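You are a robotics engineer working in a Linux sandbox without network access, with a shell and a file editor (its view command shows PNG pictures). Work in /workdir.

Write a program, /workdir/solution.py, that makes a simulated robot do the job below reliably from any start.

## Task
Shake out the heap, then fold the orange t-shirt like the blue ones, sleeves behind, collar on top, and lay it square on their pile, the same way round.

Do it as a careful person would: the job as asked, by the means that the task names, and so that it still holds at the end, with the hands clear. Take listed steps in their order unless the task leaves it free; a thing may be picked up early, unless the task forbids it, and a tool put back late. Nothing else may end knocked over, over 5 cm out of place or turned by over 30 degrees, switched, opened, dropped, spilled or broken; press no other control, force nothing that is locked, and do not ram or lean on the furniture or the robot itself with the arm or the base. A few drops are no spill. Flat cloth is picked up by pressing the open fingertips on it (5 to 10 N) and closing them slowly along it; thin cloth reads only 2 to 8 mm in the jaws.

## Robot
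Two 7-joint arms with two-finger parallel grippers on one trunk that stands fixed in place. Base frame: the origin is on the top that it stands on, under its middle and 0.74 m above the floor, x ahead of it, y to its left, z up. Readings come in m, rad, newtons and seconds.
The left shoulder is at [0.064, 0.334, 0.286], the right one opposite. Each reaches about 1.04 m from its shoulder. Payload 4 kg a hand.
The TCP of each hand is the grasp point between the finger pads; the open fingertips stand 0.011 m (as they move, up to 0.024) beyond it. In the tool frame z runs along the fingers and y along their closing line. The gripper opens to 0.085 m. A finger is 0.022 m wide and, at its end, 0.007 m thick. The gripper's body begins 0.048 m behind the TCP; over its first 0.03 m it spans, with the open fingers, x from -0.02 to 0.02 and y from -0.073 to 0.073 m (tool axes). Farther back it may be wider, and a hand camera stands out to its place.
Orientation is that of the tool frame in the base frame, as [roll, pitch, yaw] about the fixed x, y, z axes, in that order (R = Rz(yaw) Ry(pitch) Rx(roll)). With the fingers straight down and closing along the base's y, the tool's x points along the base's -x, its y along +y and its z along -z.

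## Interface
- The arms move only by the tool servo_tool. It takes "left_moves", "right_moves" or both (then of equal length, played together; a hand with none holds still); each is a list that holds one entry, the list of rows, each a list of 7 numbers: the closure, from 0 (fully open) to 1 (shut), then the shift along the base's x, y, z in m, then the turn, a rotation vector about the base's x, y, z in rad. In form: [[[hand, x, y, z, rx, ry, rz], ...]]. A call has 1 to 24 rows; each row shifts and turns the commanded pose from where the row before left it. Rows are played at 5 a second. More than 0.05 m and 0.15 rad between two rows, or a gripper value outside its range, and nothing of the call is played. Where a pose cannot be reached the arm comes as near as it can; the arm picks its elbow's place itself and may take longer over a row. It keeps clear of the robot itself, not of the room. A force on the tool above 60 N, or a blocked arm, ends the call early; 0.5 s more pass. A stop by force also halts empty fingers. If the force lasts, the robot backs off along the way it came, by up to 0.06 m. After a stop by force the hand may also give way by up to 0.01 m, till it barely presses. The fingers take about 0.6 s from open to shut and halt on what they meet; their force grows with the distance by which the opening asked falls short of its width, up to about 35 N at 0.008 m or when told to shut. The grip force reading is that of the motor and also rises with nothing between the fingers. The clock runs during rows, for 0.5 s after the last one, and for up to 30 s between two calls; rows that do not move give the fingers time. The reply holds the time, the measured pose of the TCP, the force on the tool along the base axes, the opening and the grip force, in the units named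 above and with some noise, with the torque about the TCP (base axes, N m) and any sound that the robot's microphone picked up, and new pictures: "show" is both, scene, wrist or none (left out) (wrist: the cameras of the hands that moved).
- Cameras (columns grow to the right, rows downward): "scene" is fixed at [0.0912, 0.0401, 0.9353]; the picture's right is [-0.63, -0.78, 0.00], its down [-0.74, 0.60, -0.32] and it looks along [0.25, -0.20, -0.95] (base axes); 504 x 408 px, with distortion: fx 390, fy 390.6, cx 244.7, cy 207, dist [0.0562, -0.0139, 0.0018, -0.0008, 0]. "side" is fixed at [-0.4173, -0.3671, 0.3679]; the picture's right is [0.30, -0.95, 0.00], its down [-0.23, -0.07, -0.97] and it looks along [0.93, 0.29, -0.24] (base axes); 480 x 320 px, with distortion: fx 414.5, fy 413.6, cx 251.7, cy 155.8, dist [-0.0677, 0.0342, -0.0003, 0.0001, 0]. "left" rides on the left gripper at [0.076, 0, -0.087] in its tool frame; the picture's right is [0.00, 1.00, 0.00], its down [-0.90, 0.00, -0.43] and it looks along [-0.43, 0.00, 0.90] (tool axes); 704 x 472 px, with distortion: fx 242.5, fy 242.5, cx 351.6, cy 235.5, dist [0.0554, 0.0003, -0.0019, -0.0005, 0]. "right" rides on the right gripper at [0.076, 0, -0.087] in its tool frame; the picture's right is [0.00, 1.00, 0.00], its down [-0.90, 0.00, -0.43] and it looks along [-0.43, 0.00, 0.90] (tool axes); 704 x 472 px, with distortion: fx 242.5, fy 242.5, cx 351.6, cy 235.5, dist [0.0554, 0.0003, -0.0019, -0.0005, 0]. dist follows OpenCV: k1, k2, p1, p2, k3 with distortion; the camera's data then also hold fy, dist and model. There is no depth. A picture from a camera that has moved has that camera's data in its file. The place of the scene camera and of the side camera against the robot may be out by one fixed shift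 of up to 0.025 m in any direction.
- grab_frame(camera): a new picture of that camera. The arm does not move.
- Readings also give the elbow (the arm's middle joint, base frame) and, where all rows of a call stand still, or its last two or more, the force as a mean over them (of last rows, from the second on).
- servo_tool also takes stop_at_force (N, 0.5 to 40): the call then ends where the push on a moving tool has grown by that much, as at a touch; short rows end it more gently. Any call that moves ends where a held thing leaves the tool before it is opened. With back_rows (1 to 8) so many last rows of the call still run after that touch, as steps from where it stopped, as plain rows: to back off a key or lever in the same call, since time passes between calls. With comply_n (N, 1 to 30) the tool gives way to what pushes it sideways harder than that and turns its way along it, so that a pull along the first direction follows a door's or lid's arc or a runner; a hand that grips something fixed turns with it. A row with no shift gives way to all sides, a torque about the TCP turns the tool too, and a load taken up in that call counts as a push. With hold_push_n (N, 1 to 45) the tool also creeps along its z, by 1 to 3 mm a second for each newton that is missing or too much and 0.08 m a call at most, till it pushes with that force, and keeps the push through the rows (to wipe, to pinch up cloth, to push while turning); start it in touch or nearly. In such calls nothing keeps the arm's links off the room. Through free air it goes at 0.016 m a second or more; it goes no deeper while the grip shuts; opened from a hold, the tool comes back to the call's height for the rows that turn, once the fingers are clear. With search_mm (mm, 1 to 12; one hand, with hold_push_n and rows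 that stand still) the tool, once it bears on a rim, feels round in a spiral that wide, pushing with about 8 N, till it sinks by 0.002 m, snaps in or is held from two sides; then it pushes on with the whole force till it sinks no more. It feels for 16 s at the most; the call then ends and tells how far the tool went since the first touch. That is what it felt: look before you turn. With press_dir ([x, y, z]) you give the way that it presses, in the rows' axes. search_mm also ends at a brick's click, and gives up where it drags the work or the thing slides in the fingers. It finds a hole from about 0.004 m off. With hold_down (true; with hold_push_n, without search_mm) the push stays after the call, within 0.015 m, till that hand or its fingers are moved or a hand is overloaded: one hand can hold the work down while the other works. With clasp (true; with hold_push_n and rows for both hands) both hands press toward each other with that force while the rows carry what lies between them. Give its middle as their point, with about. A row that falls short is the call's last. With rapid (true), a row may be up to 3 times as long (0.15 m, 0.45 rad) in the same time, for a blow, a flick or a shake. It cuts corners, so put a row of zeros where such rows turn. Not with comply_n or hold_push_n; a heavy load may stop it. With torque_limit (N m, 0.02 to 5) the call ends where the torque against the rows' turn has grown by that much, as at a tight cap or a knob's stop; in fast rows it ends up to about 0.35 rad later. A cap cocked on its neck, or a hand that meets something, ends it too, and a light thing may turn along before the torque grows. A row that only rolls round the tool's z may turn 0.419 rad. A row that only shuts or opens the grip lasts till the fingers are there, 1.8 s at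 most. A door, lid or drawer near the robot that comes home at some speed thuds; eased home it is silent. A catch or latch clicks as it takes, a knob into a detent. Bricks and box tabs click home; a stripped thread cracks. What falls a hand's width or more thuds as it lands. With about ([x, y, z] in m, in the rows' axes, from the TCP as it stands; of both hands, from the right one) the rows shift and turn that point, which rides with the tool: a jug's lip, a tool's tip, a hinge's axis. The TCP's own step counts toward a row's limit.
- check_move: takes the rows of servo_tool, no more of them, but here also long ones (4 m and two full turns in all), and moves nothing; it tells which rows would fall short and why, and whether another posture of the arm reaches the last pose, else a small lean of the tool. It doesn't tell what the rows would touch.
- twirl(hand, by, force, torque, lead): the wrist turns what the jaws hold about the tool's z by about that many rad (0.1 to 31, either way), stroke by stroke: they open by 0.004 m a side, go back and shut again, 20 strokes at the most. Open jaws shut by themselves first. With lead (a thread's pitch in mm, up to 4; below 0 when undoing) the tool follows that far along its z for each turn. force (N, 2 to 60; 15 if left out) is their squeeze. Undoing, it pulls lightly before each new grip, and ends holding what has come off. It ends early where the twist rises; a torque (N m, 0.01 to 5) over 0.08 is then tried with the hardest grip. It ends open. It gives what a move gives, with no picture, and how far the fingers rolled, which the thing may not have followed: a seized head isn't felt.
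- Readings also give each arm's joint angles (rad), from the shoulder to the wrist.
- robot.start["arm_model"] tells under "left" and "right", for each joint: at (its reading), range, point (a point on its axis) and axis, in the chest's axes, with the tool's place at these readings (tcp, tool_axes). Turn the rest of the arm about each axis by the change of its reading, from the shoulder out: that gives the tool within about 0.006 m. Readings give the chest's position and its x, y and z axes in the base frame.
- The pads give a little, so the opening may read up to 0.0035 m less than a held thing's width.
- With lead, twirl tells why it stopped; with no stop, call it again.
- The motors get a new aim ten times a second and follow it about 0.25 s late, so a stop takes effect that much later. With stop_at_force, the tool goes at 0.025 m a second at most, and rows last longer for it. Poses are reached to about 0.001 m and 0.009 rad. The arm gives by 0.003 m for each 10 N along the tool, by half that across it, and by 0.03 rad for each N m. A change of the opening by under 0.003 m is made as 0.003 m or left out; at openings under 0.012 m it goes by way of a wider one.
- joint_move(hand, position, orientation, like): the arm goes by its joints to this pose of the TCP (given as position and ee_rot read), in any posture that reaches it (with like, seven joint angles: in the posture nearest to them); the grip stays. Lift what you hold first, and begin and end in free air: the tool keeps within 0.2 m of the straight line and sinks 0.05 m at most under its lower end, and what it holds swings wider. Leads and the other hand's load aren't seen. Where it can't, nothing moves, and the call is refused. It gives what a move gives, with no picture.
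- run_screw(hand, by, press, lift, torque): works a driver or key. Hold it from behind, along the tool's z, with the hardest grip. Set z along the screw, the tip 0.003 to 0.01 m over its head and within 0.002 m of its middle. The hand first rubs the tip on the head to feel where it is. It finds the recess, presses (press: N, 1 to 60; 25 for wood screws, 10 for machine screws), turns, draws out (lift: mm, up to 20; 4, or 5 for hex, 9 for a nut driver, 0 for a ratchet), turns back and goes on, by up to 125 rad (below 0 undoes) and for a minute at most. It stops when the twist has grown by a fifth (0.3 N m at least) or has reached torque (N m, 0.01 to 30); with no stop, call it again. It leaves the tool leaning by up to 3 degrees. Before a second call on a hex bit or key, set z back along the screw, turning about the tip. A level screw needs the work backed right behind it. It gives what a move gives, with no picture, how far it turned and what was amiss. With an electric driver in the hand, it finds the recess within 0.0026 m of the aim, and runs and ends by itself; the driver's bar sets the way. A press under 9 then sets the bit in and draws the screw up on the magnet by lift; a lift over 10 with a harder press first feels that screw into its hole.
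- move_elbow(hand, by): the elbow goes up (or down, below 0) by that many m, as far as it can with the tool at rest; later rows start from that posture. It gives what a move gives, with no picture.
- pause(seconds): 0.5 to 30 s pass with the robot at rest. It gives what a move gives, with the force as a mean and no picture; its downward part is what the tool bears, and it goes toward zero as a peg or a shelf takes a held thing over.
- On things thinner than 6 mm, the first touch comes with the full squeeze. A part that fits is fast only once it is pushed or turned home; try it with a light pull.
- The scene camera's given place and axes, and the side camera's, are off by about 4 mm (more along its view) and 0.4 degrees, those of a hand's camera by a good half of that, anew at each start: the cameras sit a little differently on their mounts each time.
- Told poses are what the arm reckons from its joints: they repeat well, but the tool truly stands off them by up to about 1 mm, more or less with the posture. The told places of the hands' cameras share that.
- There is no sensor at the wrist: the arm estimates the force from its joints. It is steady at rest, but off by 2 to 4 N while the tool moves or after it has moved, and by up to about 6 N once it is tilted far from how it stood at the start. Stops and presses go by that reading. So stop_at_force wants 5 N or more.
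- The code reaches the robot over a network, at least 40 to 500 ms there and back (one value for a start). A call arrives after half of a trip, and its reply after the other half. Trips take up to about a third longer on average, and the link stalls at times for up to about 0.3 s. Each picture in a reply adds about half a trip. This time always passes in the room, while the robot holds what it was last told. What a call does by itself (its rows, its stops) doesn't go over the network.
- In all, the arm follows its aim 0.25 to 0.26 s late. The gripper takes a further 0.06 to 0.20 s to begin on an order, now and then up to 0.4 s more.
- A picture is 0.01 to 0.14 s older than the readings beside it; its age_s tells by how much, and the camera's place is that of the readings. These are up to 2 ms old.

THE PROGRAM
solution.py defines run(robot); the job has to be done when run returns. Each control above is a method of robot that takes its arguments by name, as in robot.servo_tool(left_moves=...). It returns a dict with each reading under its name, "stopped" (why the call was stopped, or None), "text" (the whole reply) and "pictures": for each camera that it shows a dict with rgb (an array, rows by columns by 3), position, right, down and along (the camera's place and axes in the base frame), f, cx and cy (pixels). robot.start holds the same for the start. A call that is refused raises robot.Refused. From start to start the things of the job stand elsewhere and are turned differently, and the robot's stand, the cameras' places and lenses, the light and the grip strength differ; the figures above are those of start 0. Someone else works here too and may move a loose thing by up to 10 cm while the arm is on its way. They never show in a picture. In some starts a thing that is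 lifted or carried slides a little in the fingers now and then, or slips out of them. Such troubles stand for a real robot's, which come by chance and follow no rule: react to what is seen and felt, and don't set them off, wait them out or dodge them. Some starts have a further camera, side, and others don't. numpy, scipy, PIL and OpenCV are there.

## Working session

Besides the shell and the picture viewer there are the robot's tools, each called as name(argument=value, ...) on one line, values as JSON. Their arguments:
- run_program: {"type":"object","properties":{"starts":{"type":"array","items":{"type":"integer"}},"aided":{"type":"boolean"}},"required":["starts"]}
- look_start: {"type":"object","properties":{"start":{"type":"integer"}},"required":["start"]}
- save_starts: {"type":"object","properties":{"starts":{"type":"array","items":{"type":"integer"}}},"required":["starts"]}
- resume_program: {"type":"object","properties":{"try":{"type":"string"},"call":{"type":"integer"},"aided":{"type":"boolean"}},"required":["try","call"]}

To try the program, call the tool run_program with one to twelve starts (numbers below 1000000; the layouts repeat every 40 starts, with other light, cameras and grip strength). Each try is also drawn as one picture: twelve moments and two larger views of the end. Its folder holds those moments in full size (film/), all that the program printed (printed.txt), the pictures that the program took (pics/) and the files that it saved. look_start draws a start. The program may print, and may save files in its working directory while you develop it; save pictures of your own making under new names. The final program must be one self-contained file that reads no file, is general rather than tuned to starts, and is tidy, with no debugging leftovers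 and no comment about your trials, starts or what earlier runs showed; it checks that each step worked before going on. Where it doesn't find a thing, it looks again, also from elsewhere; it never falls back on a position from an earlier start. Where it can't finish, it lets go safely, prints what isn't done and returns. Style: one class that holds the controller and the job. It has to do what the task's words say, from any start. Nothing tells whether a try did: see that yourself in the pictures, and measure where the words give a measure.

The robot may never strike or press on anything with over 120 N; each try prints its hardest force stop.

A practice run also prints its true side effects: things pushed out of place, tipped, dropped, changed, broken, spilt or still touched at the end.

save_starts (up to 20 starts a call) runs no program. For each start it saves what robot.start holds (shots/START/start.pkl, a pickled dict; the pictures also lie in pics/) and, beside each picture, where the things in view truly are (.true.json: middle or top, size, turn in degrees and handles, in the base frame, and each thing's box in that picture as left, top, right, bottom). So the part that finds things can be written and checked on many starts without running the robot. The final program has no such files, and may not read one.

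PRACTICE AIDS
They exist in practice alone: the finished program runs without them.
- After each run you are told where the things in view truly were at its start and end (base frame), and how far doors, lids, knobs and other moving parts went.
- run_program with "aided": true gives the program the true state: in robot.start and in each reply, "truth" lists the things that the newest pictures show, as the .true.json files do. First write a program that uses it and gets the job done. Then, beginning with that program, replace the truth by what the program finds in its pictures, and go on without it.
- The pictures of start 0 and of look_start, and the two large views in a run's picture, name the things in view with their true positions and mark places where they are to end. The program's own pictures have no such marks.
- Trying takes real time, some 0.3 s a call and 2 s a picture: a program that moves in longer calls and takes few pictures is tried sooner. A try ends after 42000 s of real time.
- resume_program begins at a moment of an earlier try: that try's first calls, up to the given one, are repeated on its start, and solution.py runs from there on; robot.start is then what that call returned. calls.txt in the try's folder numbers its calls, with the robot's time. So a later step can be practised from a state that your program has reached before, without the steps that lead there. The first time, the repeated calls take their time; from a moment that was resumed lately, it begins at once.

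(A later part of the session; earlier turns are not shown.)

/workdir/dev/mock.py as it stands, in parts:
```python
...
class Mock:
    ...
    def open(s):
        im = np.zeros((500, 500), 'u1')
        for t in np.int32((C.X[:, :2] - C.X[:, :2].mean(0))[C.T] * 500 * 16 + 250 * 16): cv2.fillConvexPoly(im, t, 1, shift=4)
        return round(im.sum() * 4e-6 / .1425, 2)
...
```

```bash
cd /workdir; cat dev/mock.py; cat dev/x4.py; cat dev/base.py dev/base2.py; cat dev/sheet.py dev/mont.py dev/geo.py
```

```text
"""Local stand-in for the robot: own cloth model, min-norm IK, simple renderer."""
import numpy as np, cv2, pickle, os, sys
sys.path.insert(0, '/workdir/dev')
from scipy.spatial.transform import Rotation as Rot
import cloth as C, kin
LAY = pickle.load(open('/workdir/dev/lay.pkl', 'rb'))
LAY[25]['pile'] = np.array([.35, .32]); LAY[25]['yaw'] = 93
HANDS = ('left', 'right')
def ext(w): return 0.024 - (0.0567 - np.sqrt(0.057 ** 2 - (w / 2 - 0.006) ** 2))
def starpoly(c, r):
    a = np.pi / 2 + np.arange(10) * np.pi / 5; k = np.where(np.arange(10) % 2, .42, 1.) * r
    return np.c_[c[0] + k * np.cos(a), c[1] + k * np.sin(a)]
TEX = np.zeros((2, 450, 500, 3), 'u1'); TEX[:] = (238, 150, 60)
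px = lambda P: np.int32(np.asarray(P) * 1000 + [250, 10])
for f in (0, 1):
    cv2.polylines(TEX[f], [px(C.OUT)], True, (205, 125, 45), 3); cv2.line(TEX[f], px((-.157, .02)), px((.157, .02)), (215, 130, 50), 2)
    cv2.ellipse(TEX[f], px((0, .42)), (58, 62 if f == 0 else 40), 0, 0, 360, (200, 120, 45), 3)
cv2.fillPoly(TEX[0], [px(starpoly((0, .265), .053))], (250, 246, 238))
PTEX = np.zeros((229, 189, 3), 'u1'); PTEX[:] = (85, 140, 200)
cv2.fillPoly(PTEX, [np.int32(starpoly((0, .06), .065) * 1000 + [94, 0])], (250, 250, 250)); cv2.ellipse(PTEX, (94, 229), (55, 55), 0, 0, 360, (65, 110, 170), 3)
POST = [(x, 0, .09, .023) for x in np.arange(-.09, .07, .03)] + [(0, 0, .015, .046), (0, 0, .05, .035)] + [(-.28 * (z - .1), 0, z, .02) for z in np.arange(.13, .9, .03)]
def spheres(p, R, P, w):
    loc = [(0, s * (w / 2 + .004), .008, .011) for s in (1, -1)] + [(0, s * (w / 2 + .008), -.02, .013) for s in (1, -1)] + [(0, s * (w / 2 * .6 + .028), -.06, .02) for s in (1, -1)]
    loc += [(0, 0, -.09, .04), (0, 0, -.125, .04), (0, 0, -.16, .042), (0, 0, -.2, .038), (0, 0, -.25, .042), (0, 0, -.31, .055), (.08, 0, -.098, .022), (.055, .025, -.165, .028), (.055, -.025, -.165, .028)]
    loc = np.array(loc); S = [np.c_[p + loc[:, :3] @ R.T, loc[:, 3]]]
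    S.append(np.c_[np.linspace(P[5], P[3], 6)[1:], [.042, .042, .046, .046, .065]]); S.append(np.c_[np.linspace(P[3], P[1], 8)[1:], [.048] * 6 + [.065]])
    S.append(np.c_[np.linspace([*P[1][:2], .2], [*P[1][:2], .02], 5), [.047] * 5])
    return np.concatenate(S)
ICO = None
def ico():
    from scipy.spatial import ConvexHull
    k = np.arange(26) + .5; z = 1 - 2 * k / 26; a = k * 2.39996; V = np.c_[np.sqrt(1 - z * z) * np.cos(a), np.sqrt(1 - z * z) * np.sin(a), z]
    return V * 1.06, ConvexHull(V).simplices
IV, IT = ico()
class Refused(Exception): pass
class Mock:
    Refused = Refused
    def __init__(s, start, heap=True, bend=0.022, film=None, slip=0.0):
        s.rng = np.random.RandomState(start); L = s.L = LAY[start % 40]; e = float(np.nanmedian(L['edge'][:2])); s.t = 0; s.notes = []; s.film = []; s.filming = film; s.slip = slip
        r2 = 2 ** .5
        if L['straight']: s.poly = np.array([(e, .6), (e, -.6), (e - .24, -.6), (e - .62, -.22), (-.15, -.22), (-.15, .22), (e - .62, .22), (e - .24, .6)]); s.poly = s.poly[cv2.convexHull(s.poly.astype('f4'), returnPoints=False)[:, 0]]
        else:
            uv = lambda u, v: ((u + v) / r2, (v - u) / r2)
            s.poly = np.array([uv(e, .58), uv(e, -.62), (-.24, -.55), (-.24, .1), (-.05, .29), (.58 * r2 - .29, .29)])
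        C.table(s.poly); C.F[0] = bend; s.setpile(L['pile'], np.radians(L['yaw']))
        C.CYL[0, 2:] = .047, .1
        s.arm = {h: kin.Arm(h) for h in HANDS}
        st = pickle.load(open(f'/workdir/shots/{start % 40}/start.pkl', 'rb')); s.st0 = st
        s.p = {}; s.R = {}; s.P = {}; s.w = {h: .085 for h in HANDS}; s.c = {h: 0. for h in HANDS}; s.hold = {h: None for h in HANDS}; s.force = {h: np.zeros(3) for h in HANDS}
        for h in HANDS: s.arm[h].q = np.array(st[h + '_joint angles']); s.p[h], s.R[h], s.P[h], _ = s.arm[h].fk(s.arm[h].q)
        s.cmd = {h: (s.p[h].copy(), s.R[h].copy()) for h in HANDS}; s.quiet = 0; s.mingap = 1; s.maxopen = 0
        s.tint = s.rng.uniform(.9, 1.1, 3) * s.rng.uniform(.75, 1.05)
        if heap: s.heap(np.array(L['heap']), start)
        s.start = s.reply(['scene']); s.start['arm_model'] = st['arm_model']
    def setpile(s, c, a):
        s.pc, s.pa = np.array(c, float), a; C.BOX[0, :2] = c; C.BOX[1, :2] = np.cos(a), np.sin(a); C.BOX[2, :2] = -np.sin(a), np.cos(a)
    def heap(s, c, seed):
        f = f'/workdir/dev/heap{seed % 13}.npy'
        if not os.path.exists(f):
            rng = np.random.RandomState(seed % 13); C.table([(-9, -9), (9, -9), (9, 9), (-9, 9)])
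            C.reset(np.c_[C.U + 2, np.full(C.N, .5)]); i = C.key((rng.uniform(-.13, .13), rng.uniform(.05, .36))); C.W[i] = 0; C.KV[:] = 0; C.TH[:, 0] = i
            for k in range(200): C.advance()
            for k in range(200):
                C.KV[i, :3] = .12 * np.sin(k * .09 + seed), .12 * np.cos(k * .07), -.22; C.advance()
            C.W[:] = 1; C.TH[:] = -1
            for k in range(260):
                d = C.X[:, :2] - C.X[:, :2].mean(0); n = np.linalg.norm(d, axis=1)[:, None]; C.EXT[:, :2] = -d / n * 25 * (n > .095) * (k < 160); C.advance()
            np.save(f, C.X[:, :3] - [*C.X[:, :2].mean(0), 0]); C.table(s.poly)
        C.reset(Rot.from_euler('z', s.rng.uniform(0, 7)).apply(np.load(f)) + [*c, 0])
        for k in range(30): C.advance()
    def flat(s, c, a, up=True):
        U = (C.U - [0, .21]) * [1 if up else -1, 1]; C.reset(Rot.from_euler('z', a - np.pi / 2).apply(np.c_[U, np.full(C.N, .05)]) + [*c, 0])
        for k in range(80): C.advance()
    def note(s, t):
        if not s.notes or s.notes[-1][1][:14] != t[:14] or s.t - s.notes[-1][0] > 3: s.notes.append((round(s.t, 1), t))
    def reply(s, cams=(), stopped=None):
        r = dict(t=s.t, stopped=stopped, text='', pictures={c: s.render(c) for c in cams})
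        for h in HANDS:
            w = s.w[h] if s.hold[h] is None or s.w[h] > .006 else .005
            r.update({h + '_position': s.p[h].round(4).tolist(), h + '_ee_rot': Rot.from_matrix(s.R[h]).as_euler('xyz').tolist(), h + '_force': (s.force[h] + s.rng.normal(0, .8, 3)).round(1).tolist(),
                      h + '_grip_width': round(w, 4), h + '_finger_force': 0, h + '_joint angles': s.arm[h].q.round(3).tolist(), h + '_elbow': s.P[h][3].tolist()})
        X = C.X[:, :3]; r['truth'] = [dict(name='orange t-shirt', centre=X.mean(0).tolist(), own_corners=X[C.KEYS[:4]].round(3).tolist(), neck=X[C.KEYS[4]].round(3).tolist(), lies_open=s.open(), top_z=float(X[:, 2].max()))]
        s.maxopen = max(s.maxopen, r['truth'][0]['lies_open'])
        return r
    def open(s):
        im = np.zeros((500, 500), 'u1')
        for t in np.int32((C.X[:, :2] - C.X[:, :2].mean(0))[C.T] * 500 * 16 + 250 * 16): cv2.fillConvexPoly(im, t, 1, shift=4)
        return round(im.sum() * 4e-6 / .1425, 2)
    def camera(s, c):
        if c in HANDS:
            R = s.R[c]; a = np.array([-.43, 0, .9]); a /= np.linalg.norm(a); r = np.array([0, 1., 0])
            return dict(position=s.p[c] + R @ [.076, 0, -.087], right=R @ r, down=R @ np.cross(a, r), along=R @ a, f=242.5, fy=242.5, cx=351.6, cy=235.5, dist=[0] * 5), 704, 472
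        if c == 'film':
            a = np.array([-.62, .25, -.75]); a /= np.linalg.norm(a); r = np.cross(a, [0, 0, 1]); r /= np.linalg.norm(r)
            return dict(position=np.array([.28, -.05, .12]) - a * 1.1, right=r, down=np.cross(a, r), along=a, f=420, fy=420, cx=200, cy=160, dist=[0] * 5), 400, 320
        p = s.st0['pictures'][c]; return {**{k: np.array(p[k]) for k in ('position', 'right', 'down', 'along')}, **{k: p[k] for k in ('f', 'cx', 'cy')}, 'fy': p['f'], 'dist': [0] * 5}, p['rgb'].shape[1], p['rgb'].shape[0]
    def render(s, c):
        p, W, H = s.camera(c); B = np.array([p['right'], p['down'], p['along']]); o = p['position']
        V = [C.X[:, :3]]; A = [np.c_[C.U, C.NRM[:, 2], C.NRM[:, 0] + .5 * C.NRM[:, 1]]]; T = [np.c_[C.T, np.ones(C.NT)]]; n = C.N
        ex, ey = C.BOX[1, :3], C.BOX[2, :3]; q = np.array([(-1, -1), (1, -1), (1, 1), (-1, 1)]); top = np.r_[s.pc, .042] + q[:, :1] * ex * .0945 + q[:, 1:] * ey * .1145
        V += [top, top * [1, 1, 0]]; A += [np.c_[(q + 1) * [94, 114], q]] * 2; T += [np.array([(0, 1, 2, 3), (0, 2, 3, 3)] + [t for i in range(4) for t in ((i, (i + 1) % 4, i + 4, 4), ((i + 1) % 4, i + 4, (i + 1) % 4 + 4, 4))]) + [n, n, n, 0]]; n += 8
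        for h in HANDS + ('post',):
            S = np.array(POST) if h == 'post' else spheres(s.p[h], s.R[h], s.P[h], s.w[h])
            if c == 'top': continue
            if c == 'film' and h != 'post': S = np.r_[S[:9], S[12:13], S[-6:]]
            for i, x in enumerate(S):
                if h == c and 6 <= i <= 14: continue
                V.append(x[:3] + IV * x[3]); A.append(np.c_[IV, IV[:, 0]]); T.append(np.c_[IT + n, np.full(len(IT), 5 if h == 'post' or i < 8 else 6)]); n += len(IV)
        V = (np.concatenate(V) - o) @ B.T; T = np.concatenate(T); z = np.where(V[:, 2] > .02, V[:, 2], -1)
        C.RV[:n, :3] = np.c_[V[:, 0] / z * p['f'] + p['cx'], V[:, 1] / z * p['f'] + p['cy'], 1 / z]; C.RA[:n] = np.concatenate(A); C.RT[:len(T)] = T; C.I[4:7] = len(T), W, H
        u, v = np.meshgrid((np.arange(W, dtype='f4') - p['cx']) / p['f'], (np.arange(H, dtype='f4') - p['cy']) / p['f']); d = np.stack([u, v, np.ones_like(u)], -1) @ B
        k = -o[2] / np.minimum(d[..., 2], -1e-6); g = o[:2] + d[..., :2] * k[..., None]; on = ((g @ C.TAB[:C.I[3], :2].T + C.TAB[:C.I[3], 2]) < 0).all(-1)
        C.ZB[:H, :W] = np.where(on, 1 / k, 0); C.IB[:] = 0; C.raster(); m = C.IB[:H, :W]; a = C.AB[:H, :W]
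        im = np.where(on[..., None], np.float32([92, 135, 108]), np.float32([205, 175, 135]))
        for i, f in ((1, 0), (2, 1)):
            b = a[m == i]; t = px(b[:, :2]); im[m == i] = TEX[f][t[:, 1].clip(0, 449), t[:, 0].clip(0, 499)] * (.55 + .45 * np.abs(b[:, 2] * .95 + .25 * b[:, 3]))[:, None]
        t = np.int32(a[m == 3]); im[m == 3] = PTEX[t[:, 1].clip(0, 228), t[:, 0].clip(0, 188)]; im[m == 4] = 40, 75, 120
        im[m == 5] = 45; im[m == 6] = 200 + 30 * a[m == 6][:, 2:3]
        zb = C.ZB[:H, :W]; dep = 1 / np.maximum(zb, .5); im *= (1 - np.clip((dep - cv2.GaussianBlur(dep, (0, 0), 2.5)) * 50, 0, .3) * (zb > 0))[..., None]
        p['rgb'] = np.clip(cv2.GaussianBlur(im, (0, 0), .7) * s.tint + s.rng.normal(0, 2, (H, W, 1)), 0, 255).astype('u1'); return p
    def grab_frame(s, camera): s.wait(.3); return s.reply([camera])
    def pause(s, seconds): s.wait(seconds); return s.reply()
    def wait(s, t):
        for k in range(int(round(t / .1))): s.tick({h: (s.p[h], s.R[h], s.w[h]) for h in HANDS})
    def shot(s, tag=''):
        im = s.render('film')['rgb'][..., ::-1].copy(); cv2.putText(im, f'{s.t:.1f} {tag}', (3, 16), 0, .5, (0, 255, 255), 1); s.film.append(im)
    def catch(s, h):
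        L = (C.X[:, :3] - s.p[h]) @ s.R[h]; w = s.w[h]
        ok = (abs(L[:, 0]) < .0125) & (abs(L[:, 1]) < w / 2 + .009) & (L[:, 2] < ext(w) + .0065) & (L[:, 2] > -.05) & (C.W > 0)
        if not ok.any(): return
        i = np.nonzero(ok)[0]; L = L[i]; lay = np.clip(ext(w) - L[:, 2], 0, .03)
        y = L[:, 1]; lo, hi = max(y.min() - .006, -w / 2), min(y.max() + .006, w / 2); m = (lo + hi) / 2; half = (hi - lo) / 2
        E = np.c_[L[:, 0], np.tanh((y - m) / .004) * (.0022 + lay * .3), .021 - np.clip(half - abs(y - m), -.0, .05) * .9 - lay * .5]
        s.hold[h] = dict(i=i, L=L, E=E, w=w); C.W[i] = 0
        C.TH[:, HANDS.index(h)] = i[np.argmin(C.GEO[:, i], axis=1)]
    def drop(s, h):
        if s.hold[h] is not None: C.W[s.hold[h]['i']] = 1; s.hold[h] = None; C.TH[:, HANDS.index(h)] = -1
    def tick(s, goal):
        """0.1 s"""
        moving = False
        for h in HANDS:
            p, R, w = goal[h]; w = np.clip(w, s.w[h] - .016, s.w[h] + .016)
            if w < s.w[h] - 1e-4 and s.hold[h] is None and s.w[h] > .008: s.catch(h)
            if w > s.w[h] + 1e-4 and w > .012: s.drop(h)
            mv = np.abs(p - s.p[h]).max() > 1e-5 or np.abs(R - s.R[h]).max() > 1e-4
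            if mv:
                s.p[h], s.R[h], s.P[h], _ = s.arm[h].ik(p, R); e = np.linalg.norm(s.p[h] - p); a = Rot.from_matrix(s.R[h] @ R.T).magnitude()
                if e > .004 or a > .06: s.note(f'short {h} {e:.3f} {a:.2f} at {p.round(2)} q {s.arm[h].q.round(2)}')
            k = s.hold[h]; moving |= k is not None and (mv or w != s.w[h]); s.w[h] = w
            if k is not None:
                f = np.clip(1 - w / k['w'], 0, 1); L = k['L'] + (k['E'] - k['L']) * [f, f, np.sqrt(1 - (1 - f) ** 2)]; x = s.p[h] + L @ s.R[h].T; x[:, 2] = np.maximum(x[:, 2], .002)
                C.KV[k['i'], :3] = (x - C.X[k['i'], :3]) / .1
                if s.slip and s.p[h][2] > .08 and mv and s.rng.rand() < s.slip: s.drop(h); s.note('slip ' + h)
            tips = s.p[h] + np.array([(x, y * (w / 2 + .004), ext(w)) for x in (-.011, .011) for y in (-1, 1)]) @ s.R[h].T
            d = tips[:, :2] - s.pc; g = np.where((abs(d @ C.BOX[1, :2]) < .0945) & (abs(d @ C.BOX[2, :2]) < .1145), .042, 0) - tips[:, 2]
            s.force[h] = np.array([0., 0, max(0, g.max() + .002) * 3300])
            if s.force[h][2] > 25: s.note(f'press {h} {s.force[h][2]:.0f} N at {s.p[h].round(3)}')
        if all(s.hold[h] is not None for h in HANDS):
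            a, b = s.hold['left']['i'], s.hold['right']['i']; over = (np.linalg.norm(C.X[a, None, :3] - C.X[b, :3], axis=2) - C.GEO[np.ix_(a, b)]).max()
            d = s.p['right'] - s.p['left']; f = max(0, over) * 300 * d / np.linalg.norm(d); s.force['left'] += f; s.force['right'] -= f
            if over > .03: s.note(f'overstretch {over:.3f}')
        S = {h: spheres(s.p[h], s.R[h], s.P[h], s.w[h]) for h in HANDS}; S['post'] = np.array(POST); S['l'] = S['left'][:15]; S['r'] = S['right'][:15]; S['lb'] = S['left'][-9:]; S['rb'] = S['right'][-9:]
        for a, b in (('left', 'right'), ('left', 'post'), ('right', 'post'), ('l', 'lb'), ('r', 'rb')):
            g = np.linalg.norm(S[a][:, None, :3] - S[b][:, :3], axis=2) - S[a][:, None, 3] - S[b][:, 3]; s.mingap = min(s.mingap, g.min())
            if g.min() < 0: s.note(f'HIT {a}-{b} {g.min():.3f} {divmod(int(g.argmin()), g.shape[1])} L{s.p["left"].round(2)} R{s.p["right"].round(2)}')
        for h in HANDS:
            if (S[h][4:15, 2] - S[h][4:15, 3]).min() < 0: s.note('HIT table ' + h)
        s.t += .1; held = any(k is not None for k in s.hold.values())
        if held: s.quiet = 0
        if s.quiet < 12: C.advance(80); s.quiet += 1
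        if s.filming and held and round(s.t * 10) % s.filming == 0: s.shot()
    def servo_tool(s, left_moves=None, right_moves=None, rapid=False, stop_at_force=None, show=None, **kw):
        mv = {h: np.array(m[0], float) for h, m in (('left', left_moves), ('right', right_moves)) if m}; n = len(next(iter(mv.values()))); k = 3 if rapid else 1
        for m in mv.values():
            if len(m) != n or not 1 <= n <= 24 or np.linalg.norm(m[:, 1:4], axis=1).max() > .05 * k or np.linalg.norm(m[:, 4:], axis=1).max() > .15 * k or m[:, 0].min() < 0 or m[:, 0].max() > 1: raise Refused('bad rows')
        s.wait(.2); f0 = {h: s.force[h].copy() for h in mv}; aim = {h: [(s.p[h], s.R[h], s.w[h])] for h in HANDS}
        for i in range(n):
            sub = 2
            if stop_at_force: sub = max(2, int(max(np.linalg.norm(m[i, 1:4]) for m in mv.values()) / .0025))
            if all(np.linalg.norm(m[i, 1:]) < .001 for m in mv.values()) and any(m[i, 0] != s.c[h] for h, m in mv.items()): sub = 8
            for h in HANDS:
                r = mv[h][i] if h in mv else np.r_[s.c[h], np.zeros(6)]; s.c[h] = r[0]
                for j in range(sub):
                    p, R, w = aim[h][-1]; aim[h].append((p + r[1:4] / sub, Rot.from_rotvec(r[4:] / sub).as_matrix() @ R, .085 * (1 - r[0])))
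        N = len(aim['left']); stopped = None
        for i in range(1, N + 5):
            a, b = min(i, N - 1), min(max(i - 1, 0), N - 1)
            s.tick({h: ((aim[h][a][0] + aim[h][b][0]) / 2, aim[h][b][1], aim[h][b][2]) for h in HANDS})
            if stop_at_force and any(np.linalg.norm(s.force[h] - f0[h]) > stop_at_force for h in mv): stopped = 'stopped at touch'; s.wait(.4); break
        s.wait(.2)
        return s.reply({'wrist': list(mv), 'scene': ['scene'], 'both': ['scene', *mv]}.get(show, ()), stopped)
    def joint_move(s, hand, position, orientation, like=None):
        a = s.arm[hand]; a.q = np.array(like, float); s.p[hand], s.R[hand], s.P[hand], _ = a.ik(np.array(position), Rot.from_euler('xyz', orientation).as_matrix(), 40); s.wait(7); return s.reply()
    def topview(s, c=None, size=300):
        c = C.X[:, :2].mean(0) if c is None else c; keep = s.camera
        s.camera = lambda _: (dict(position=np.r_[c, 2.], right=np.array([0, -1., 0]), down=np.array([-1., 0, 0]), along=np.array([0, 0, -1.]), f=1000, fy=1000, cx=size / 2, cy=size / 2, dist=[0] * 5), size, size)
        im = s.render('top')['rgb'][..., ::-1].copy(); s.camera = keep; return im
import sys,time; sys.path.insert(0,'/workdir/dev')
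from mock import *; from mont import mont
for f in ('base','base2','vis','e4'): exec(open(f'/workdir/dev/{f}.py').read())
class Proxy:
    def __init__(s,m): s.m=m; s.start=m.start; s.Refused=m.Refused
    def __getattr__(s,k): return lambda **kw: getattr(s.m,k)(**kw)
os.makedirs('/tmp/x4'+sys.argv[1],exist_ok=True); os.chdir('/tmp/x4'+sys.argv[1])
if sys.argv[1]=='a':
    m=Mock(32,bend=.018); Exp.tips=lambda *a: 1/0; run(Proxy(m))
else:
    m=Mock(32,heap=False,bend=.015); m.flat((.38,-.11),-.14,False); e=Exp(Proxy(m)); e.v='HO.a'; e.far=True; e.view=False; e.pc,e.py=np.array([0.427, 0.242]), vec(np.radians(174))
    for h in HANDS: e.posture(h,e.park(h),0.)
    pts=e.look(np.array([.36,-.09]),'flat'); e.tips(pts,(0,1),.016); pts=e.lay2(.292,.4,np.array([0.185, -0.08]),-vec(-.14),'flat'); e.fold(pts,vec(-.14))
print(m.notes[:8],m.t)
import time, json, pickle
import cv2
import numpy as np
from scipy.spatial.transform import Rotation as Rot

HANDS = ("left", "right")
OTHER = {"left": "right", "right": "left"}
SH = {"left": np.array([0.06, 0.33]), "right": np.array([0.06, -0.33])}
L1, L2, L3, SHZ = 0.4208, 0.3143, 0.3095, 0.2857
def wrap(a): return (a + np.pi) % (2 * np.pi) - np.pi
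def unit(v): v = np.asarray(v, float); return v / max(np.linalg.norm(v), 1e-9)
def ang(v): return float(np.arctan2(v[1], v[0]))
def vec(a): return np.array([np.cos(a), np.sin(a)])
def perp(v): return np.array([-v[1], v[0]])
def planar(r, z, tilt):
    a, b = r - L3 * np.sin(tilt), z + L3 * np.cos(tilt) - SHZ
    c = (a * a + b * b - L1 * L1 - L2 * L2) / (2 * L1 * L2)
    q4 = np.arccos(np.clip(c, -1, 1))
    q2 = np.arctan2(a, b) - np.arctan2(L2 * np.sin(q4), L1 + L2 * np.cos(q4))
    return q2, q4, np.pi - q2 - q4 - tilt
TILTS = np.array(sorted(np.arange(-0.8, 1.3, 0.01), key=abs))
def lean(h, p):
    q2, q4, q6 = planar(np.linalg.norm(p[:2] - SH[h]), p[2], TILTS)
    ok = (q4 < 2.47) & (q4 > 0.45) & (q6 < 1.93)
    return TILTS[np.argmax(ok)]
def tool(h, p, yaw):
    """yaw: direction of the tool's x (camera side)"""
    p = np.asarray(p, float)
    R = Rot.from_euler("z", yaw) * Rot.from_euler("x", np.pi)
    return Rot.from_rotvec(np.r_[-perp(unit(p[:2] - SH[h])), 0] * lean(h, p)) * R
def reachout(w): return 0.024 - (0.0567 - np.sqrt(0.057 ** 2 - (w / 2 - 0.006) ** 2))
def closure(w): return float(np.clip(1 - w / 0.085, 0, 1))

class Base:
    def __init__(self, robot):
        self.robot = robot
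        self.last = robot.start
        self.grip = {h: (0.0 if robot.start[h + "_grip_width"] > 0.015 else 1.0) for h in HANDS}
        self.t0 = time.time()
        self.f = open("log.txt", "w"); self.hist = []; self.n = 0
        self.truth = None
    def log(self, *a): print(*a, file=self.f, flush=True)
    def pos(self, h): return np.array(self.last[h + "_position"], float)
    def rot(self, h): return Rot.from_euler("xyz", self.last[h + "_ee_rot"])
    def yaw(self, h):
        x = self.rot(h).as_matrix()
        z = x[:, 2]; ax = np.cross(z, [0, 0, -1]); s = np.linalg.norm(ax)
        x = Rot.from_rotvec(ax / max(s, 1e-9) * np.arctan2(s, -z[2])).apply(x[:, 0])
        hd = ang(self.pos(h)[:2] - SH[h])
        return hd + wrap(ang(x) - hd)
    def rows(self, rows, **kw):
        before = self.last
        self.last = self.robot.servo_tool(**{h + "_moves": [[list(map(float, r)) for r in v]] for h, v in rows.items()}, **kw)
        self.hist.append((rows, kw, {k: v for k, v in self.last.items() if k != "pictures"}))
        pickle.dump(self.hist, open("hist.pkl", "wb"))
        for h, v in rows.items(): self.grip[h] = v[-1][0]
        if self.last["stopped"]: self.log("  stopped:", self.last["stopped"])
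        extra = [l for l in self.last["text"].split("\n") if not l.startswith(("left", "right", "chest", "t:", "stopped"))]
        if any(extra): self.log("  text:", extra)
        return self.last
    def path(self, ways, step=0.047, turn=0.14, **kw):
        """ways: hand -> list of (xyz, yaw, grip[, min rows]); None keeps the value"""
        cur = {h: (self.pos(h), self.yaw(h), self.grip[h]) for h in ways}
        poses = {h: [(self.pos(h), self.rot(h), self.grip[h])] for h in ways}
        for i in range(len(next(iter(ways.values())))):
            goal = {h: (cur[h][0] if w[i][0] is None else np.array(w[i][0], float), cur[h][1] if w[i][1] is None else w[i][1], cur[h][2] if w[i][2] is None else w[i][2]) for h, w in ways.items()}
            n = max(w[i][3] if len(w[i]) > 3 else 1 for w in ways.values())
            while True:
                seg = {}; ok = True
                for h in ways:
                    a, b = cur[h], goal[h]
                    off = (poses[h][-1][1] * tool(h, a[0], a[1]).inv()).as_rotvec()
                    seg[h] = [poses[h][-1]]
                    for k in range(1, n + 1):
                        s = k / n; p = a[0] + (b[0] - a[0]) * s
                        R = Rot.from_rotvec(off * (1 - s)) * tool(h, p, a[1] + (b[1] - a[1]) * s)
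                        ok &= np.linalg.norm(p - seg[h][-1][0]) <= step and (R * seg[h][-1][1].inv()).magnitude() <= turn
                        seg[h].append((p, R, a[2] + (b[2] - a[2]) * s))
                if ok or n > 90: break
                n += 1
            for h in ways: poses[h] += seg[h][1:]
            cur = goal
        rows = {h: [np.r_[b[2], b[0] - a[0], (b[1] * a[1].inv()).as_rotvec()] for a, b in zip(v, v[1:])] for h, v in poses.items()}
        n = len(next(iter(rows.values())))
        for i in range(0, n, 24):
            self.rows({h: v[i:i + 24] for h, v in rows.items()}, **kw)
            if self.last["stopped"]: break
        for h in ways:
            e = np.linalg.norm(self.pos(h) - cur[h][0])
            if e > 0.006: self.log("  SHORT", h, np.round(cur[h][0], 3), self.pos(h), self.last[h + "_joint angles"])
        return self.last
    def fast(self, ways): return self.path(ways, step=0.1, turn=0.3, rapid=True)
    def posture(self, h, p, yaw):
        hd = ang(np.array(p[:2]) - SH[h])
        q2, q4, q6 = planar(np.linalg.norm(np.array(p[:2]) - SH[h]), p[2], lean(h, np.array(p)))
        s = 1 if h == 'left' else -1
        like = [-s * hd, q2, 0, q4, 0, q6, s * wrap(hd - yaw)]
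        self.last = self.robot.joint_move(hand=h, position=[float(v) for v in p], orientation=[float(v) for v in tool(h, p, yaw).as_euler("xyz")], like=[float(v) for v in like])
        self.log("posture", h, np.round(like, 2), self.last[h + "_joint angles"], self.last["t"])
    def snap(self, *cams):
        out = []
        for c in cams:
            r = self.robot.grab_frame(camera=c)
            out.append(r["pictures"][c])
            for t in r.get("truth", []):
                if "orange" in t["name"]: self.truth = t
        if self.truth: self.log("   truth", {k: self.truth[k] for k in ("own_corners", "neck", "lies_open", "top_z") if k in self.truth})
        return out
    def say(self, tag):
        L = self.last
        self.log(f"[{L['t']:.1f} / {time.time()-self.t0:.0f}s] {tag}", *[f"{h[0]} {L[h+'_position']} F{L[h+'_force']} w{L[h+'_grip_width']}" for h in HANDS])
    def save(self, rgb, tag):
        self.n += 1
        cv2.imwrite(f"m{self.n:02d}_{tag}.png", rgb[..., ::-1])
def W(p=None, yaw=None, g=None, n=1, lean=None): return dict(p=p, yaw=yaw, g=g, n=n, lean=lean)
def tool(h, p, yaw, L=(0, 0)):
    p = np.asarray(p, float); L = np.asarray(L, float); u = unit(p[:2] - SH[h]); t0 = -L @ u
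    q2, q4, q6 = planar(np.linalg.norm(p[:2] - SH[h]), p[2], t0 + TILTS)
    t = TILTS[np.argmax((q4 < 2.47) & (q4 > 0.45) & (q6 < 1.93))]
    return Rot.from_rotvec(np.r_[perp(L - u * t), 0]) * Rot.from_euler("z", yaw) * Rot.from_euler("x", np.pi)
class Base2(Base):
    leans = None
    def path(self, ways, step=0.047, turn=0.14, **kw):
        if self.leans is None: self.leans = {h: np.zeros(2) for h in HANDS}
        cur = {h: np.r_[self.pos(h), self.yaw(h), self.grip[h], self.leans[h]] for h in ways}
        poses = {h: [(self.pos(h), self.rot(h), self.grip[h])] for h in ways}
        for i in range(len(next(iter(ways.values())))):
            goal = {}
            for h, w in ways.items():
                g = goal[h] = cur[h].copy(); w = w[i]
                for k, sl in (("p", slice(0, 3)), ("yaw", 3), ("g", 4), ("lean", slice(5, 7))):
                    if w[k] is not None: g[sl] = w[k]
            n = max(w[i]["n"] for w in ways.values())
            while True:
                seg = {}; ok = True
                for h in ways:
                    a, b = cur[h], goal[h]
                    off = (poses[h][-1][1] * tool(h, a[:3], a[3], a[5:]).inv()).as_rotvec()
                    seg[h] = [poses[h][-1]]
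                    for k in range(1, n + 1):
                        s = k / n; c = a + (b - a) * s
                        R = Rot.from_rotvec(off * (1 - s)) * tool(h, c[:3], c[3], c[5:])
                        ok &= np.linalg.norm(c[:3] - seg[h][-1][0]) <= step and (R * seg[h][-1][1].inv()).magnitude() <= turn
                        seg[h].append((c[:3], R, c[4]))
                if ok or n > 90: break
                n += 1
            for h in ways: poses[h] += seg[h][1:]
            cur = goal
        rows = {h: [np.r_[np.clip(b[2], 0, 1), b[0] - a[0], (b[1] * a[1].inv()).as_rotvec()] for a, b in zip(v, v[1:])] for h, v in poses.items()}
        n = len(next(iter(rows.values())))
        for i in range(0, n, 24):
            self.rows({h: v[i:i + 24] for h, v in rows.items()}, **kw)
            if self.last["stopped"]: break
        for h in ways:
            self.leans[h] = cur[h][5:]
            e = np.linalg.norm(self.pos(h) - cur[h][:3])
            if e > 0.006: self.log("  SHORT", h, np.round(cur[h][:3], 3), self.pos(h), self.last[h + "_joint angles"])
        return self.last
    def go(self, ways, **kw):
        """path that goes on after a stop"""
        self.path(ways, **kw)
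        if self.last["stopped"] and "left the" in self.last["stopped"] + self.last["text"]:
            done = min(range(len(next(iter(ways.values())))), key=lambda i: sum(9 if w[i]["p"] is None else np.linalg.norm(w[i]["p"] - self.pos(h)) for h, w in ways.items()))
            self.path({h: w[done:] for h, w in ways.items()}, **kw)
import sys,glob,re; sys.path.insert(0,'/workdir/dev')
from mont import *
run,pat,out=sys.argv[1],sys.argv[2],sys.argv[3]; S=sys.argv[4].split(','); sc=float(sys.argv[5]) if len(sys.argv)>5 else .8
rows=[]
for s in S:
    fs=[f for f in sorted(glob.glob(f'/workdir/runs/{run}_start{s}/m*.png')) if re.search(pat,f.split('/')[-1])]
    r=[]
    for f in fs:
        im=cv2.imread(f)
        if im.shape[0]==500: im=im[70:350,250:550] if 'end' not in f else im[50:330,100:400]
        elif im.shape[1]==480: im=im[20:300,90:390] if not re.search('over|down|mid|slide',f) else im[20:300,180:480]
        else: im=im[20:300,10:310]
        im=im.copy(); cv2.putText(im,s+' '+f.split('/')[-1][1:-4],(3,16),0,.55,(0,255,255),2); r.append(im)
    rows.append(r)
n=max(map(len,rows)); cv2.imwrite(f'/workdir/v/{out}.png',mont([x for r in rows for x in r+[np.zeros((280,300,3),"u1")]*(n-len(r))],n,sc))
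import cv2,numpy as np,sys
def mont(files,cols,scale=1,labels=None):
    ims=[]
    for i,f in enumerate(files):
        im=cv2.imread(f) if isinstance(f,str) else f.copy()
        if im is None: im=np.zeros_like(ims[0]); 
        else:
            if scale!=1: im=cv2.resize(im,None,fx=scale,fy=scale,interpolation=cv2.INTER_AREA if scale<1 else cv2.INTER_CUBIC)
        if labels: cv2.putText(im,str(labels[i]),(3,16),0,0.55,(0,255,255),2)
        ims.append(im)
    h=max(i.shape[0] for i in ims);w=max(i.shape[1] for i in ims)
    rows=(len(ims)+cols-1)//cols
    out=np.zeros((rows*h,cols*w,3),np.uint8)
    for i,im in enumerate(ims):
        out[i//cols*h:i//cols*h+im.shape[0],i%cols*w:i%cols*w+im.shape[1]]=im
    return out
import cv2,numpy as np,pickle,json
def project(p,P):
    P=np.asarray(P,float)
    d=P-np.asarray(p['position'])
    z=d@np.asarray(p['along']); zz=np.maximum(z,1e-6)
    x=d@np.asarray(p['right'])/zz; y=d@np.asarray(p['down'])/zz
    k1,k2,p1,p2,k3=p.get('dist',[0]*5)
    r2=x*x+y*y
    ok=(z>0.01)&(r2<4)
    r2=np.minimum(r2,4)
    s=1+k1*r2+k2*r2*r2+k3*r2**3
    u=(x*s+2*p1*x*y+p2*(r2+2*x*x))*p['f']+p['cx']
    v=(y*s+p1*(r2+2*y*y)+2*p2*x*y)*p.get('fy',p['f'])+p['cy']
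    return np.where(ok,u,-1e3),np.where(ok,v,-1e3)
def top(p,x0=-0.5,x1=0.9,y0=-0.9,y1=0.9,res=0.004,z=0):
    xs=np.arange(x1,x0,-res);ys=np.arange(y1,y0,-res)
    X,Y=np.meshgrid(xs,ys,indexing='ij')
    u,v=project(p,np.stack([X,Y,np.full_like(X,z)],-1))
    h,w=p['rgb'].shape[:2]
    ok=(u>=0)&(u<w-1)&(v>=0)&(v<h-1)
    return cv2.remap(p['rgb'],u.astype('f4'),v.astype('f4'),cv2.INTER_LINEAR),ok
def loadpic(f):
    p=json.load(open(f.replace('.png','.json')))
    p['rgb']=cv2.imread(f)[...,::-1].copy()
    for k in ('position','right','down','along','dist'): p[k]=np.array(p[k],float)
    return p
```

```bash
cd /workdir; ls runs; ls runs/008_start72; cat runs/008_start72/log.txt | head -80; python3 -c "
import pickle,numpy as np
L=pickle.load(open('dev/lay.pkl','rb'))
print(type(L), L[0] if isinstance(L,(list,dict)) else None)
"
```

```text
003_start10
004_start0
004_start1
004_start13
004_start17
004_start2
004_start24
004_start3
004_start31
004_start39
004_start5
004_start7
004_start9
005_start10
005_start13
005_start17
005_start2
005_start24
005_start25
005_start30
005_start32
005_start33
005_start34
005_start5
005_start64
007_start112
007_start152
007_start192
007_start232
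007_start272
007_start312
007_start352
007_start392
007_start432
007_start472
007_start512
007_start72
008_start112
008_start152
008_start192
008_start232
008_start272
008_start312
008_start352
008_start392
008_start432
008_start472
008_start512
008_start72
calls.txt
film
film.png
hist.pkl
log.txt
m01_heap.png
m02_rope.png
m03_shang.png
m04_diam.png
m05_shang.png
m06_sleeves.png
m07_shang.png
m08_flat.png
m09_pl.png
m10_pr.png
m11_sside.png
m12_side.png
m13_pr.png
m14_pl.png
m15_sside.png
m16_side.png
m17_pl.png
m18_pr.png
m19_shalf.png
m20_half.png
m21_pl.png
m22_pr.png
m23_slift.png
m24_sover.png
m25_sdown.png
m26_end.png
pics
printed.txt
solution.py
variant HO.a
posture left [-0.52  0.09  0.    1.69  0.    1.36  0.52] [-0.504, 0.089, 0.016, 1.693, 0.0, 1.361, 0.52] 6.5
posture right [-0.52  0.09  0.    1.69  0.    1.36  0.52] [-0.415, 0.087, 0.12, 1.695, -0.016, 1.361, 0.538] 16.2
   truth {'own_corners': [[0.434, -0.09, 0.002], [0.363, -0.031, 0.002], [0.323, -0.024, 0.001], [0.452, -0.154, 0.001]], 'neck': [0.275, -0.143, 0.002], 'lies_open': 0.2, 'top_z': 0.073}
[20.7 / 56s] looked heap l [0.36, 0.5002, 0.33] F[0.5, -1.6, 0.3] w0.0852 r [0.4305, -0.1083, 0.4209] F[0.4, 0.9, 1.5] w0.0852
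posture right [ 0.54  0.29  0.    1.15  0.    1.7  -0.54] [0.529, 0.291, -0.016, 1.147, 0.007, 1.707, -0.543] 23.1
[28.1 / 177s] pinched w0.05 still 0.0 l [0.36, 0.5002, 0.33] F[0.4, -1.6, 0.5] w0.0852 r [0.4728, -0.1332, 0.0273] F[-1.8, 0.1, 5.3] w0.0041
   truth {'own_corners': [[0.331, -0.132, 0.001], [0.382, 0.081, 0.005], [0.347, 0.067, 0.001], [0.349, -0.29, 0.024]], 'neck': [0.327, -0.146, 0.007], 'lies_open': 0.35, 'top_z': 0.055}
[38.7 / 600s] rope l [0.4201, 0.1223, 0.3008] F[-0.4, 0.6, -0.2] w0.0852 r [0.3596, -0.317, 0.0554] F[-0.1, 0.4, 0.2] w0.0036
span 0.37763462942467446
[44.3 / 761s] pinched w0.05 still 0.0 l [0.3735, 0.0618, 0.0269] F[-0.8, -0.1, 4.6] w0.0041 r [0.3597, -0.317, 0.0554] F[-0.1, 0.2, 0.2] w0.0036
[47.0 / 850s] hang l [0.2192, 0.0982, 0.3484] F[0.9, -2.2, 0.1] w0.0041 r [0.2196, -0.3149, 0.35] F[0.4, 2.3, 0.9] w0.0036
   truth {'own_corners': [[0.23, -0.117, 0.153], [0.225, 0.107, 0.33], [0.2, -0.014, 0.029], [0.223, -0.315, 0.279]], 'neck': [0.197, -0.255, 0.103], 'lies_open': 0.17, 'top_z': 0.34}
[48.9 / 921s] hang l [0.2206, 0.0981, 0.3407] F[-1.1, -0.8, 1.3] w0.0041 r [0.2202, -0.3137, 0.3403] F[-0.7, 1.8, 0.2] w0.0036
[54.4 / 1091s] laid l [0.5093, 0.0986, 0.1022] F[0.0, -0.1, -1.1] w0.0405 r [0.5097, -0.3151, 0.1021] F[-0.3, -1.1, -0.6] w0.0405
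   truth {'own_corners': [[0.357, -0.107, 0.002], [0.525, 0.106, 0.018], [0.207, -0.005, 0.005], [0.464, -0.313, 0.001]], 'neck': [0.277, -0.248, 0.002], 'lies_open': 0.69, 'top_z': 0.028}
[59.2 / 1115s] looked diam l [0.3619, 0.4997, 0.3287] F[-1.9, -0.7, 0.2] w0.0852 r [0.4347, -0.1074, 0.4188] F[-0.4, -0.1, 0.0] w0.0852
posture left [-0.51  0.09  0.    1.69  0.    1.36  0.51] [-0.552, 0.098, -0.038, 1.684, 0.002, 1.365, 0.517] 62.5
depth [ 0.134  0.001 -0.005  0.035]
[68.2 / 1219s] pinched w0.06 still 0.0 l [0.2272, -0.0148, 0.0265] F[-1.3, 0.4, 4.3] w0.0044 r [0.453, -0.2928, 0.0265] F[-0.6, -0.5, 4.9] w0.0048
[71.1 / 1358s] hang l [0.2185, 0.0942, 0.3805] F[-1.0, -7.1, -1.2] w0.0044 r [0.219, -0.3116, 0.3791] F[0.6, 8.0, 0.4] w0.0048
   truth {'own_corners': [[0.213, -0.298, 0.07], [0.242, -0.013, 0.062], [0.208, 0.117, 0.356], [0.218, -0.345, 0.351]], 'neck': [0.183, -0.139, 0.29], 'lies_open': 0.17, 'top_z': 0.378}
[73.0 / 1430s] hang l [0.2198, 0.0964, 0.3696] F[-1.0, -7.0, 1.1] w0.0044 r [0.2191, -0.3124, 0.3701] F[-0.8, 7.3, 0.0] w0.0048
[78.7 / 1580s] laid l [0.5415, 0.1, 0.101] F[-1.1, -0.2, 0.4] w0.0405 r [0.5416, -0.3148, 0.102] F[-1.5, -0.4, 0.2] w0.0396
   truth {'own_corners': [[0.27, -0.308, 0.002], [0.3, -0.006, 0.005], [0.583, 0.044, 0.007], [0.539, -0.357, 0.017]], 'neck': [0.463, -0.171, 0.006], 'lies_open': 0.66, 'top_z': 0.042}
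[82.8 / 1591s] looked sleeves l [0.3614, 0.4999, 0.3304] F[-1.5, 0.0, 0.6] w0.0852 r [0.4495, -0.1076, 0.42] F[-0.2, -0.5, -0.2] w0.0848
depth [-0.    -0.004  0.001  0.028]
[90.6 / 1673s] pinched w0.06 still 0.0 l [0.3108, -0.0185, 0.0254] F[0.4, 0.7, 2.6] w0.0044 r [0.2835, -0.2986, 0.0264] F[-0.2, 0.1, 3.7] w0.0032
[94.5 / 1768s] hang l [0.6215, 0.007, 0.4796] F[-1.3, -0.4, -0.6] w0.0044 r [0.58, -0.2834, 0.4781] F[-0.2, 2.0, -1.7] w0.0032
   truth {'own_corners': [[0.572, -0.29, 0.459], [0.626, 0.002, 0.468], [0.616, 0.009, 0.137], [0.624, -0.331, 0.177]], 'neck': [0.656, -0.159, 0.079], 'lies_open': 0.16, 'top_z': 0.48}
[94.5 / 1774s] hang l [0.6215, 0.007, 0.4796] F[-1.3, -0.4, -0.6] w0.0044 r [0.58, -0.2834, 0.4781] F[-0.2, 2.0, -1.7] w0.0032
[101.3 / 1903s] laid l [0.2049, 0.0637, 0.1024] F[-1.3, 0.1, -1.2] w0.0405 r [0.1643, -0.2249, 0.1036] F[-1.1, 1.7, -0.3] w0.0396
   truth {'own_corners': [[0.142, -0.228, 0.003], [0.192, 0.061, 0.006], [0.479, 0.028, 0.001], [0.451, -0.331, 0.004]], 'neck': [0.573, -0.147, 0.002], 'lies_open': 0.87, 'top_z': 0.034}
[105.4 / 1914s] looked flat l [0.3601, 0.4998, 0.33] F[-2.1, -0.7, 0.4] w0.0848 r [0.443, -0.1081, 0.42] F[-0.5, 1.1, -0.1] w0.0852
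frame [ 0.18256461 -0.08155021] [ 0.9796305  -0.20080857]
side 1 [0.125 0.018] [0.183 0.292] 0.0980779510507635
[113.0 / 1980s] pinched w0.04 still 1 l [0.1745, -0.209, 0.0272] F[-1.1, -2.3, 4.3] w0.0053 r [0.4323, -0.3207, 0.0274] F[-0.4, -1.3, 4.0] w0.0027
   truth {'own_corners': [[0.142, -0.213, 0.008], [0.191, 0.061, 0.006], [0.479, 0.028, 0.001], [0.452, -0.328, 0.004]], 'neck': [0.572, -0.147, 0.002], 'lies_open': 0.87, 'top_z': 0.034}
   truth {'own_corners': [[0.152, -0.165, 0.022], [0.192, 0.061, 0.006], [0.479, 0.028, 0.001], [0.48, -0.173, 0.021]], 'neck': [0.572, -0.147, 0.002], 'lies_open': 0.73, 'top_z': 0.04}
[116.8 / 2123s] side l [0.1856, -0.1539, 0.0368] F[1.2, 0.8, 0.8] w0.0032 r [0.4658, -0.153, 0.0388] F[-0.8, 0.3, 0.8] w0.0027
   truth {'own_corners': [[0.152, -0.151, 0.023], [0.192, 0.061, 0.006], [0.479, 0.028, 0.001], [0.478, -0.165, 0.024]], 'neck': [0.572, -0.147, 0.002], 'lies_open': 0.73, 'top_z': 0.034}
[123.6 / 2219s] looked side l [0.3597, 0.4999, 0.3294] F[-0.9, -1.2, -0.2] w0.0848 r [0.4484, -0.1236, 0.4194] F[-2.0, 0.4, -0.2] w0.0852
posture left [-0.52  0.09  0.    1.69  0.    1.36  0.52] [-0.55, 0.089, -0.033, 1.695, 0.003, 1.36, 0.513] 129.9
  extent [-0.2   -0.022] [0.107 0.406]
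side -1 [-0.127  0.002] [-0.174  0.292] -0.09682821657029056
[135.6 / 2419s] pinched w0.04 still 1 l [0.5055, 0.0312, 0.0293] F[0.1, 3.4, 6.3] w0.0077 r [0.2101, 0.0436, 0.0264] F[0.1, 2.8, 5.2] w0.0024
   truth {'own_corners': [[0.152, -0.148, 0.023], [0.185, 0.043, 0.016], [0.479, 0.027, 0.0], [0.478, -0.165, 0.024]], 'neck': [0.572, -0.147, 0.002], 'lies_open': 0.72, 'top_z': 0.034}
   truth {'own_corners': [[0.152, -0.148, 0.023], [0.174, -0.016, 0.028], [0.467, -0.089, 0.023], [0.478, -0.165, 0.024]], 'neck': [0.573, -0.147, 0.002], 'lies_open': 0.56, 'top_z': 0.034}
[139.3 / 2691s] side l [0.4713, -0.1225, 0.0359] F[-0.9, 0.6, 2.5] w0.0036 r [0.1983, -0.0177, 0.039] F[-1.2, -0.9, 0.7] w0.0024
   truth {'own_corners': [[0.152, -0.148, 0.023], [0.166, -0.022, 0.013], [0.467, -0.079, 0.023], [0.478, -0.165, 0.024]], 'neck': [0.573, -0.147, 0.002], 'lies_open': 0.56, 'top_z': 0.034}
[147.4 / 2824s] looked side l [0.3597, 0.5001, 0.3304] F[-0.7, 0.4, 0.7] w0.0852 r [0.4486, -0.1239, 0.4192] F[-0.4, -0.1, 0.9] w0.0852
posture right [ 0.49  0.31  0.    1.13  0.    1.71 -0.49] [0.473, 0.312, -0.019, 1.126, 0.003, 1.705, -0.492] 149.7
posture left [-0.52  0.09  0.    1.69  0.    1.36  0.52] [-0.476, 0.087, 0.047, 1.693, -0.003, 1.361, 0.527] 151.5
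  extent [-0.1   -0.033] [0.107 0.406]
strip 0.4224821617024493 [array([-0.1  ,  0.103]), array([-0.103,  0.102]), array([-0.098,  0.099]), array([-0.098,  0.098]), array([-0.097,  0.099])]
ends {'left': array([-0.078,  0.009]), 'right': array([0.076, 0.022])}
[158.1 / 2976s] pinched w0.04 still 1 l [0.1938, -0.003, 0.0285] F[-3.6, 1.6, 6.8] w0.0027 r [0.1698, -0.1614, 0.0302] F[-4.7, 1.3, 15.9] w0.0032
   truth {'own_corners': [[0.17, -0.15, 0.015], [0.182, -0.017, 0.024], [0.464, -0.079, 0.023], [0.474, -0.163, 0.024]], 'neck': [0.57, -0.149, 0.002], 'lies_open': 0.56, 'top_z': 0.034}
   truth {'own_corners': [[0.51, -0.216, 0.036], [0.534, -0.106, 0.047], [0.469, -0.08, 0.015], [0.477, -0.164, 0.021]], 'neck': [0.57, -0.149, 0.002], 'lies_open': 0.3, 'top_z': 0.064}
[162.5 / 3139s] half l [0.541, -0.0816, 0.0461] F[-2.0, 0.2, 1.9] w0.0027 r [0.5099, -0.2323, 0.0439] F[-1.7, 0.7, 0.2] w0.002
   truth {'own_corners': [[0.52, -0.208, 0.018], [0.553, -0.109, 0.022], [0.466, -0.08, 0.016], [0.476, -0.163, 0.019]], 'neck': [0.57, -0.149, 0.002], 'lies_open': 0.31, 'top_z': 0.053}
[170.5 / 3240s] looked half l [0.3593, 0.4995, 0.3301] F[-0.7, 0.0, 0.4] w0.0848 r [0.4504, -0.1409, 0.419] F[-1.6, 1.4, 0.5] w0.0848
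posture right [ 0.45  0.29  0.    1.15  0.    1.7  -0.45] [0.438, 0.297, -0.014, 1.145, 0.003, 1.702, -0.452] 173.2
posture left [-0.52  0.09  0.    1.69  0.    1.36  0.52] [-0.583, 0.089, -0.066, 1.693, 0.005, 1.36, 0.517] 180.5
  extent [-0.101  0.181] [0.1   0.421]
ends {'left': array([-0.079,  0.377]), 'right': array([0.077, 0.358])}
[187.4 / 3373s] pinched w0.06 still 1 l [0.5551, -0.0819, 0.0304] F[2.8, -0.7, 5.8] w0.0056 r [0.5023, -0.2346, 0.0294] F[1.7, -0.1, 7.7] w0.0068
   truth {'own_corners': [[0.52, -0.21, 0.008], [0.55, -0.107, 0.01], [0.469, -0.08, 0.016], [0.48, -0.165, 0.017]], 'neck': [0.562, -0.144, 0.01], 'lies_open': 0.28, 'top_z': 0.048}
  stopped: stopped in row 4 (left hand): the held thing left the tool; the commanded pose is now the measured one
  SHORT left [ 0.469 -0.063  0.27 ] [ 0.5313 -0.0759  0.1104] [0.909, 0.909, 0.569, 1.19, -0.642, 1.155, -1.627]
  SHORT right [ 0.416 -0.216  0.269] [ 0.4779 -0.2297  0.11  ] [0.346, 0.52, 0.298, 1.918, -0.436, 0.731, -1.552]
   truth {'own_corners': [[0.407, -0.063, 0.008], [0.492, -0.091, 0.009], [0.46, -0.169, 0.038], [0.401, -0.174, 0.141]], 'neck': [0.481, -0.161, 0.18], 'lies_open': 0.16, 'top_z': 0.252}
[192.8 / 3565s] lift l [0.4679, -0.0635, 0.2705] F[-1.6, 0.5, 0.2] w0.0 r [0.4156, -0.217, 0.2694] F[-0.9, -0.1, 1.2] w0.0024
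   truth {'own_corners': [[0.508, 0.023, 0.002], [0.534, -0.045, 0.001], [0.54, 0.014, 0.033], [0.533, 0.177, 0.128]], 'neck': [0.557, 0.156, 0.135], 'lies_open': 0.19, 'top_z': 0.243}
[196.4 / 3678s] over l [0.5706, 0.3116, 0.2601] F[-1.8, -0.9, 0.8] w0.0 r [0.5531, 0.1444, 0.2598] F[-0.1, 0.5, 0.4] w0.0024
   truth {'own_corners': [[0.508, 0.022, 0.002], [0.534, -0.044, 0.001], [0.551, 0.011, 0.021], [0.452, 0.177, 0.055]], 'neck': [0.46, 0.18, 0.059], 'lies_open': 0.23, 'top_z': 0.085}
[200.2 / 3842s] down l [0.3709, 0.3326, 0.0883] F[1.9, 1.4, 0.2] w0.0 r [0.3536, 0.1657, 0.088] F[-0.5, 0.9, 0.6] w0.0024
   truth {'own_corners': [[0.508, 0.022, 0.002], [0.534, -0.044, 0.001], [0.552, 0.012, 0.018], [0.454, 0.176, 0.052]], 'neck': [0.465, 0.177, 0.059], 'lies_open': 0.23, 'top_z': 0.082}
[208.5 / 3895s] looked end l [0.4504, 0.2423, 0.4198] F[-1.6, 0.0, -1.2] w0.0852 r [0.3595, -0.501, 0.3295] F[-0.9, 0.1, 0.3] w0.0848
posture right [-0.52  0.09  0.    1.69  0.    1.36  0.52] [-0.436, 0.086, 0.096, 1.698, -0.009, 1.356, 0.532] 214.7
<class 'dict'> {'straight': False, 'edge': [np.float64(0.5179557172191461), np.float64(0.5214912511250789), np.float64(0.5303300858899107)], 'pile': array([0.504, 0.055]), 'yaw': 34.0, 'heap': [0.171, -0.182], 'size': [0.189, 0.229, 0.021], 'bot': {'name': 'folded blue t-shirt', 'centre': [0.514, 0.061, 0.01], 'size': [0.189, 0.229, 0.021], 'yaw': 31.0, 'tilt': 0, 'foot_top_z': [-0.002, 0.022], 'box': [341, 174, 383, 255]}}
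```

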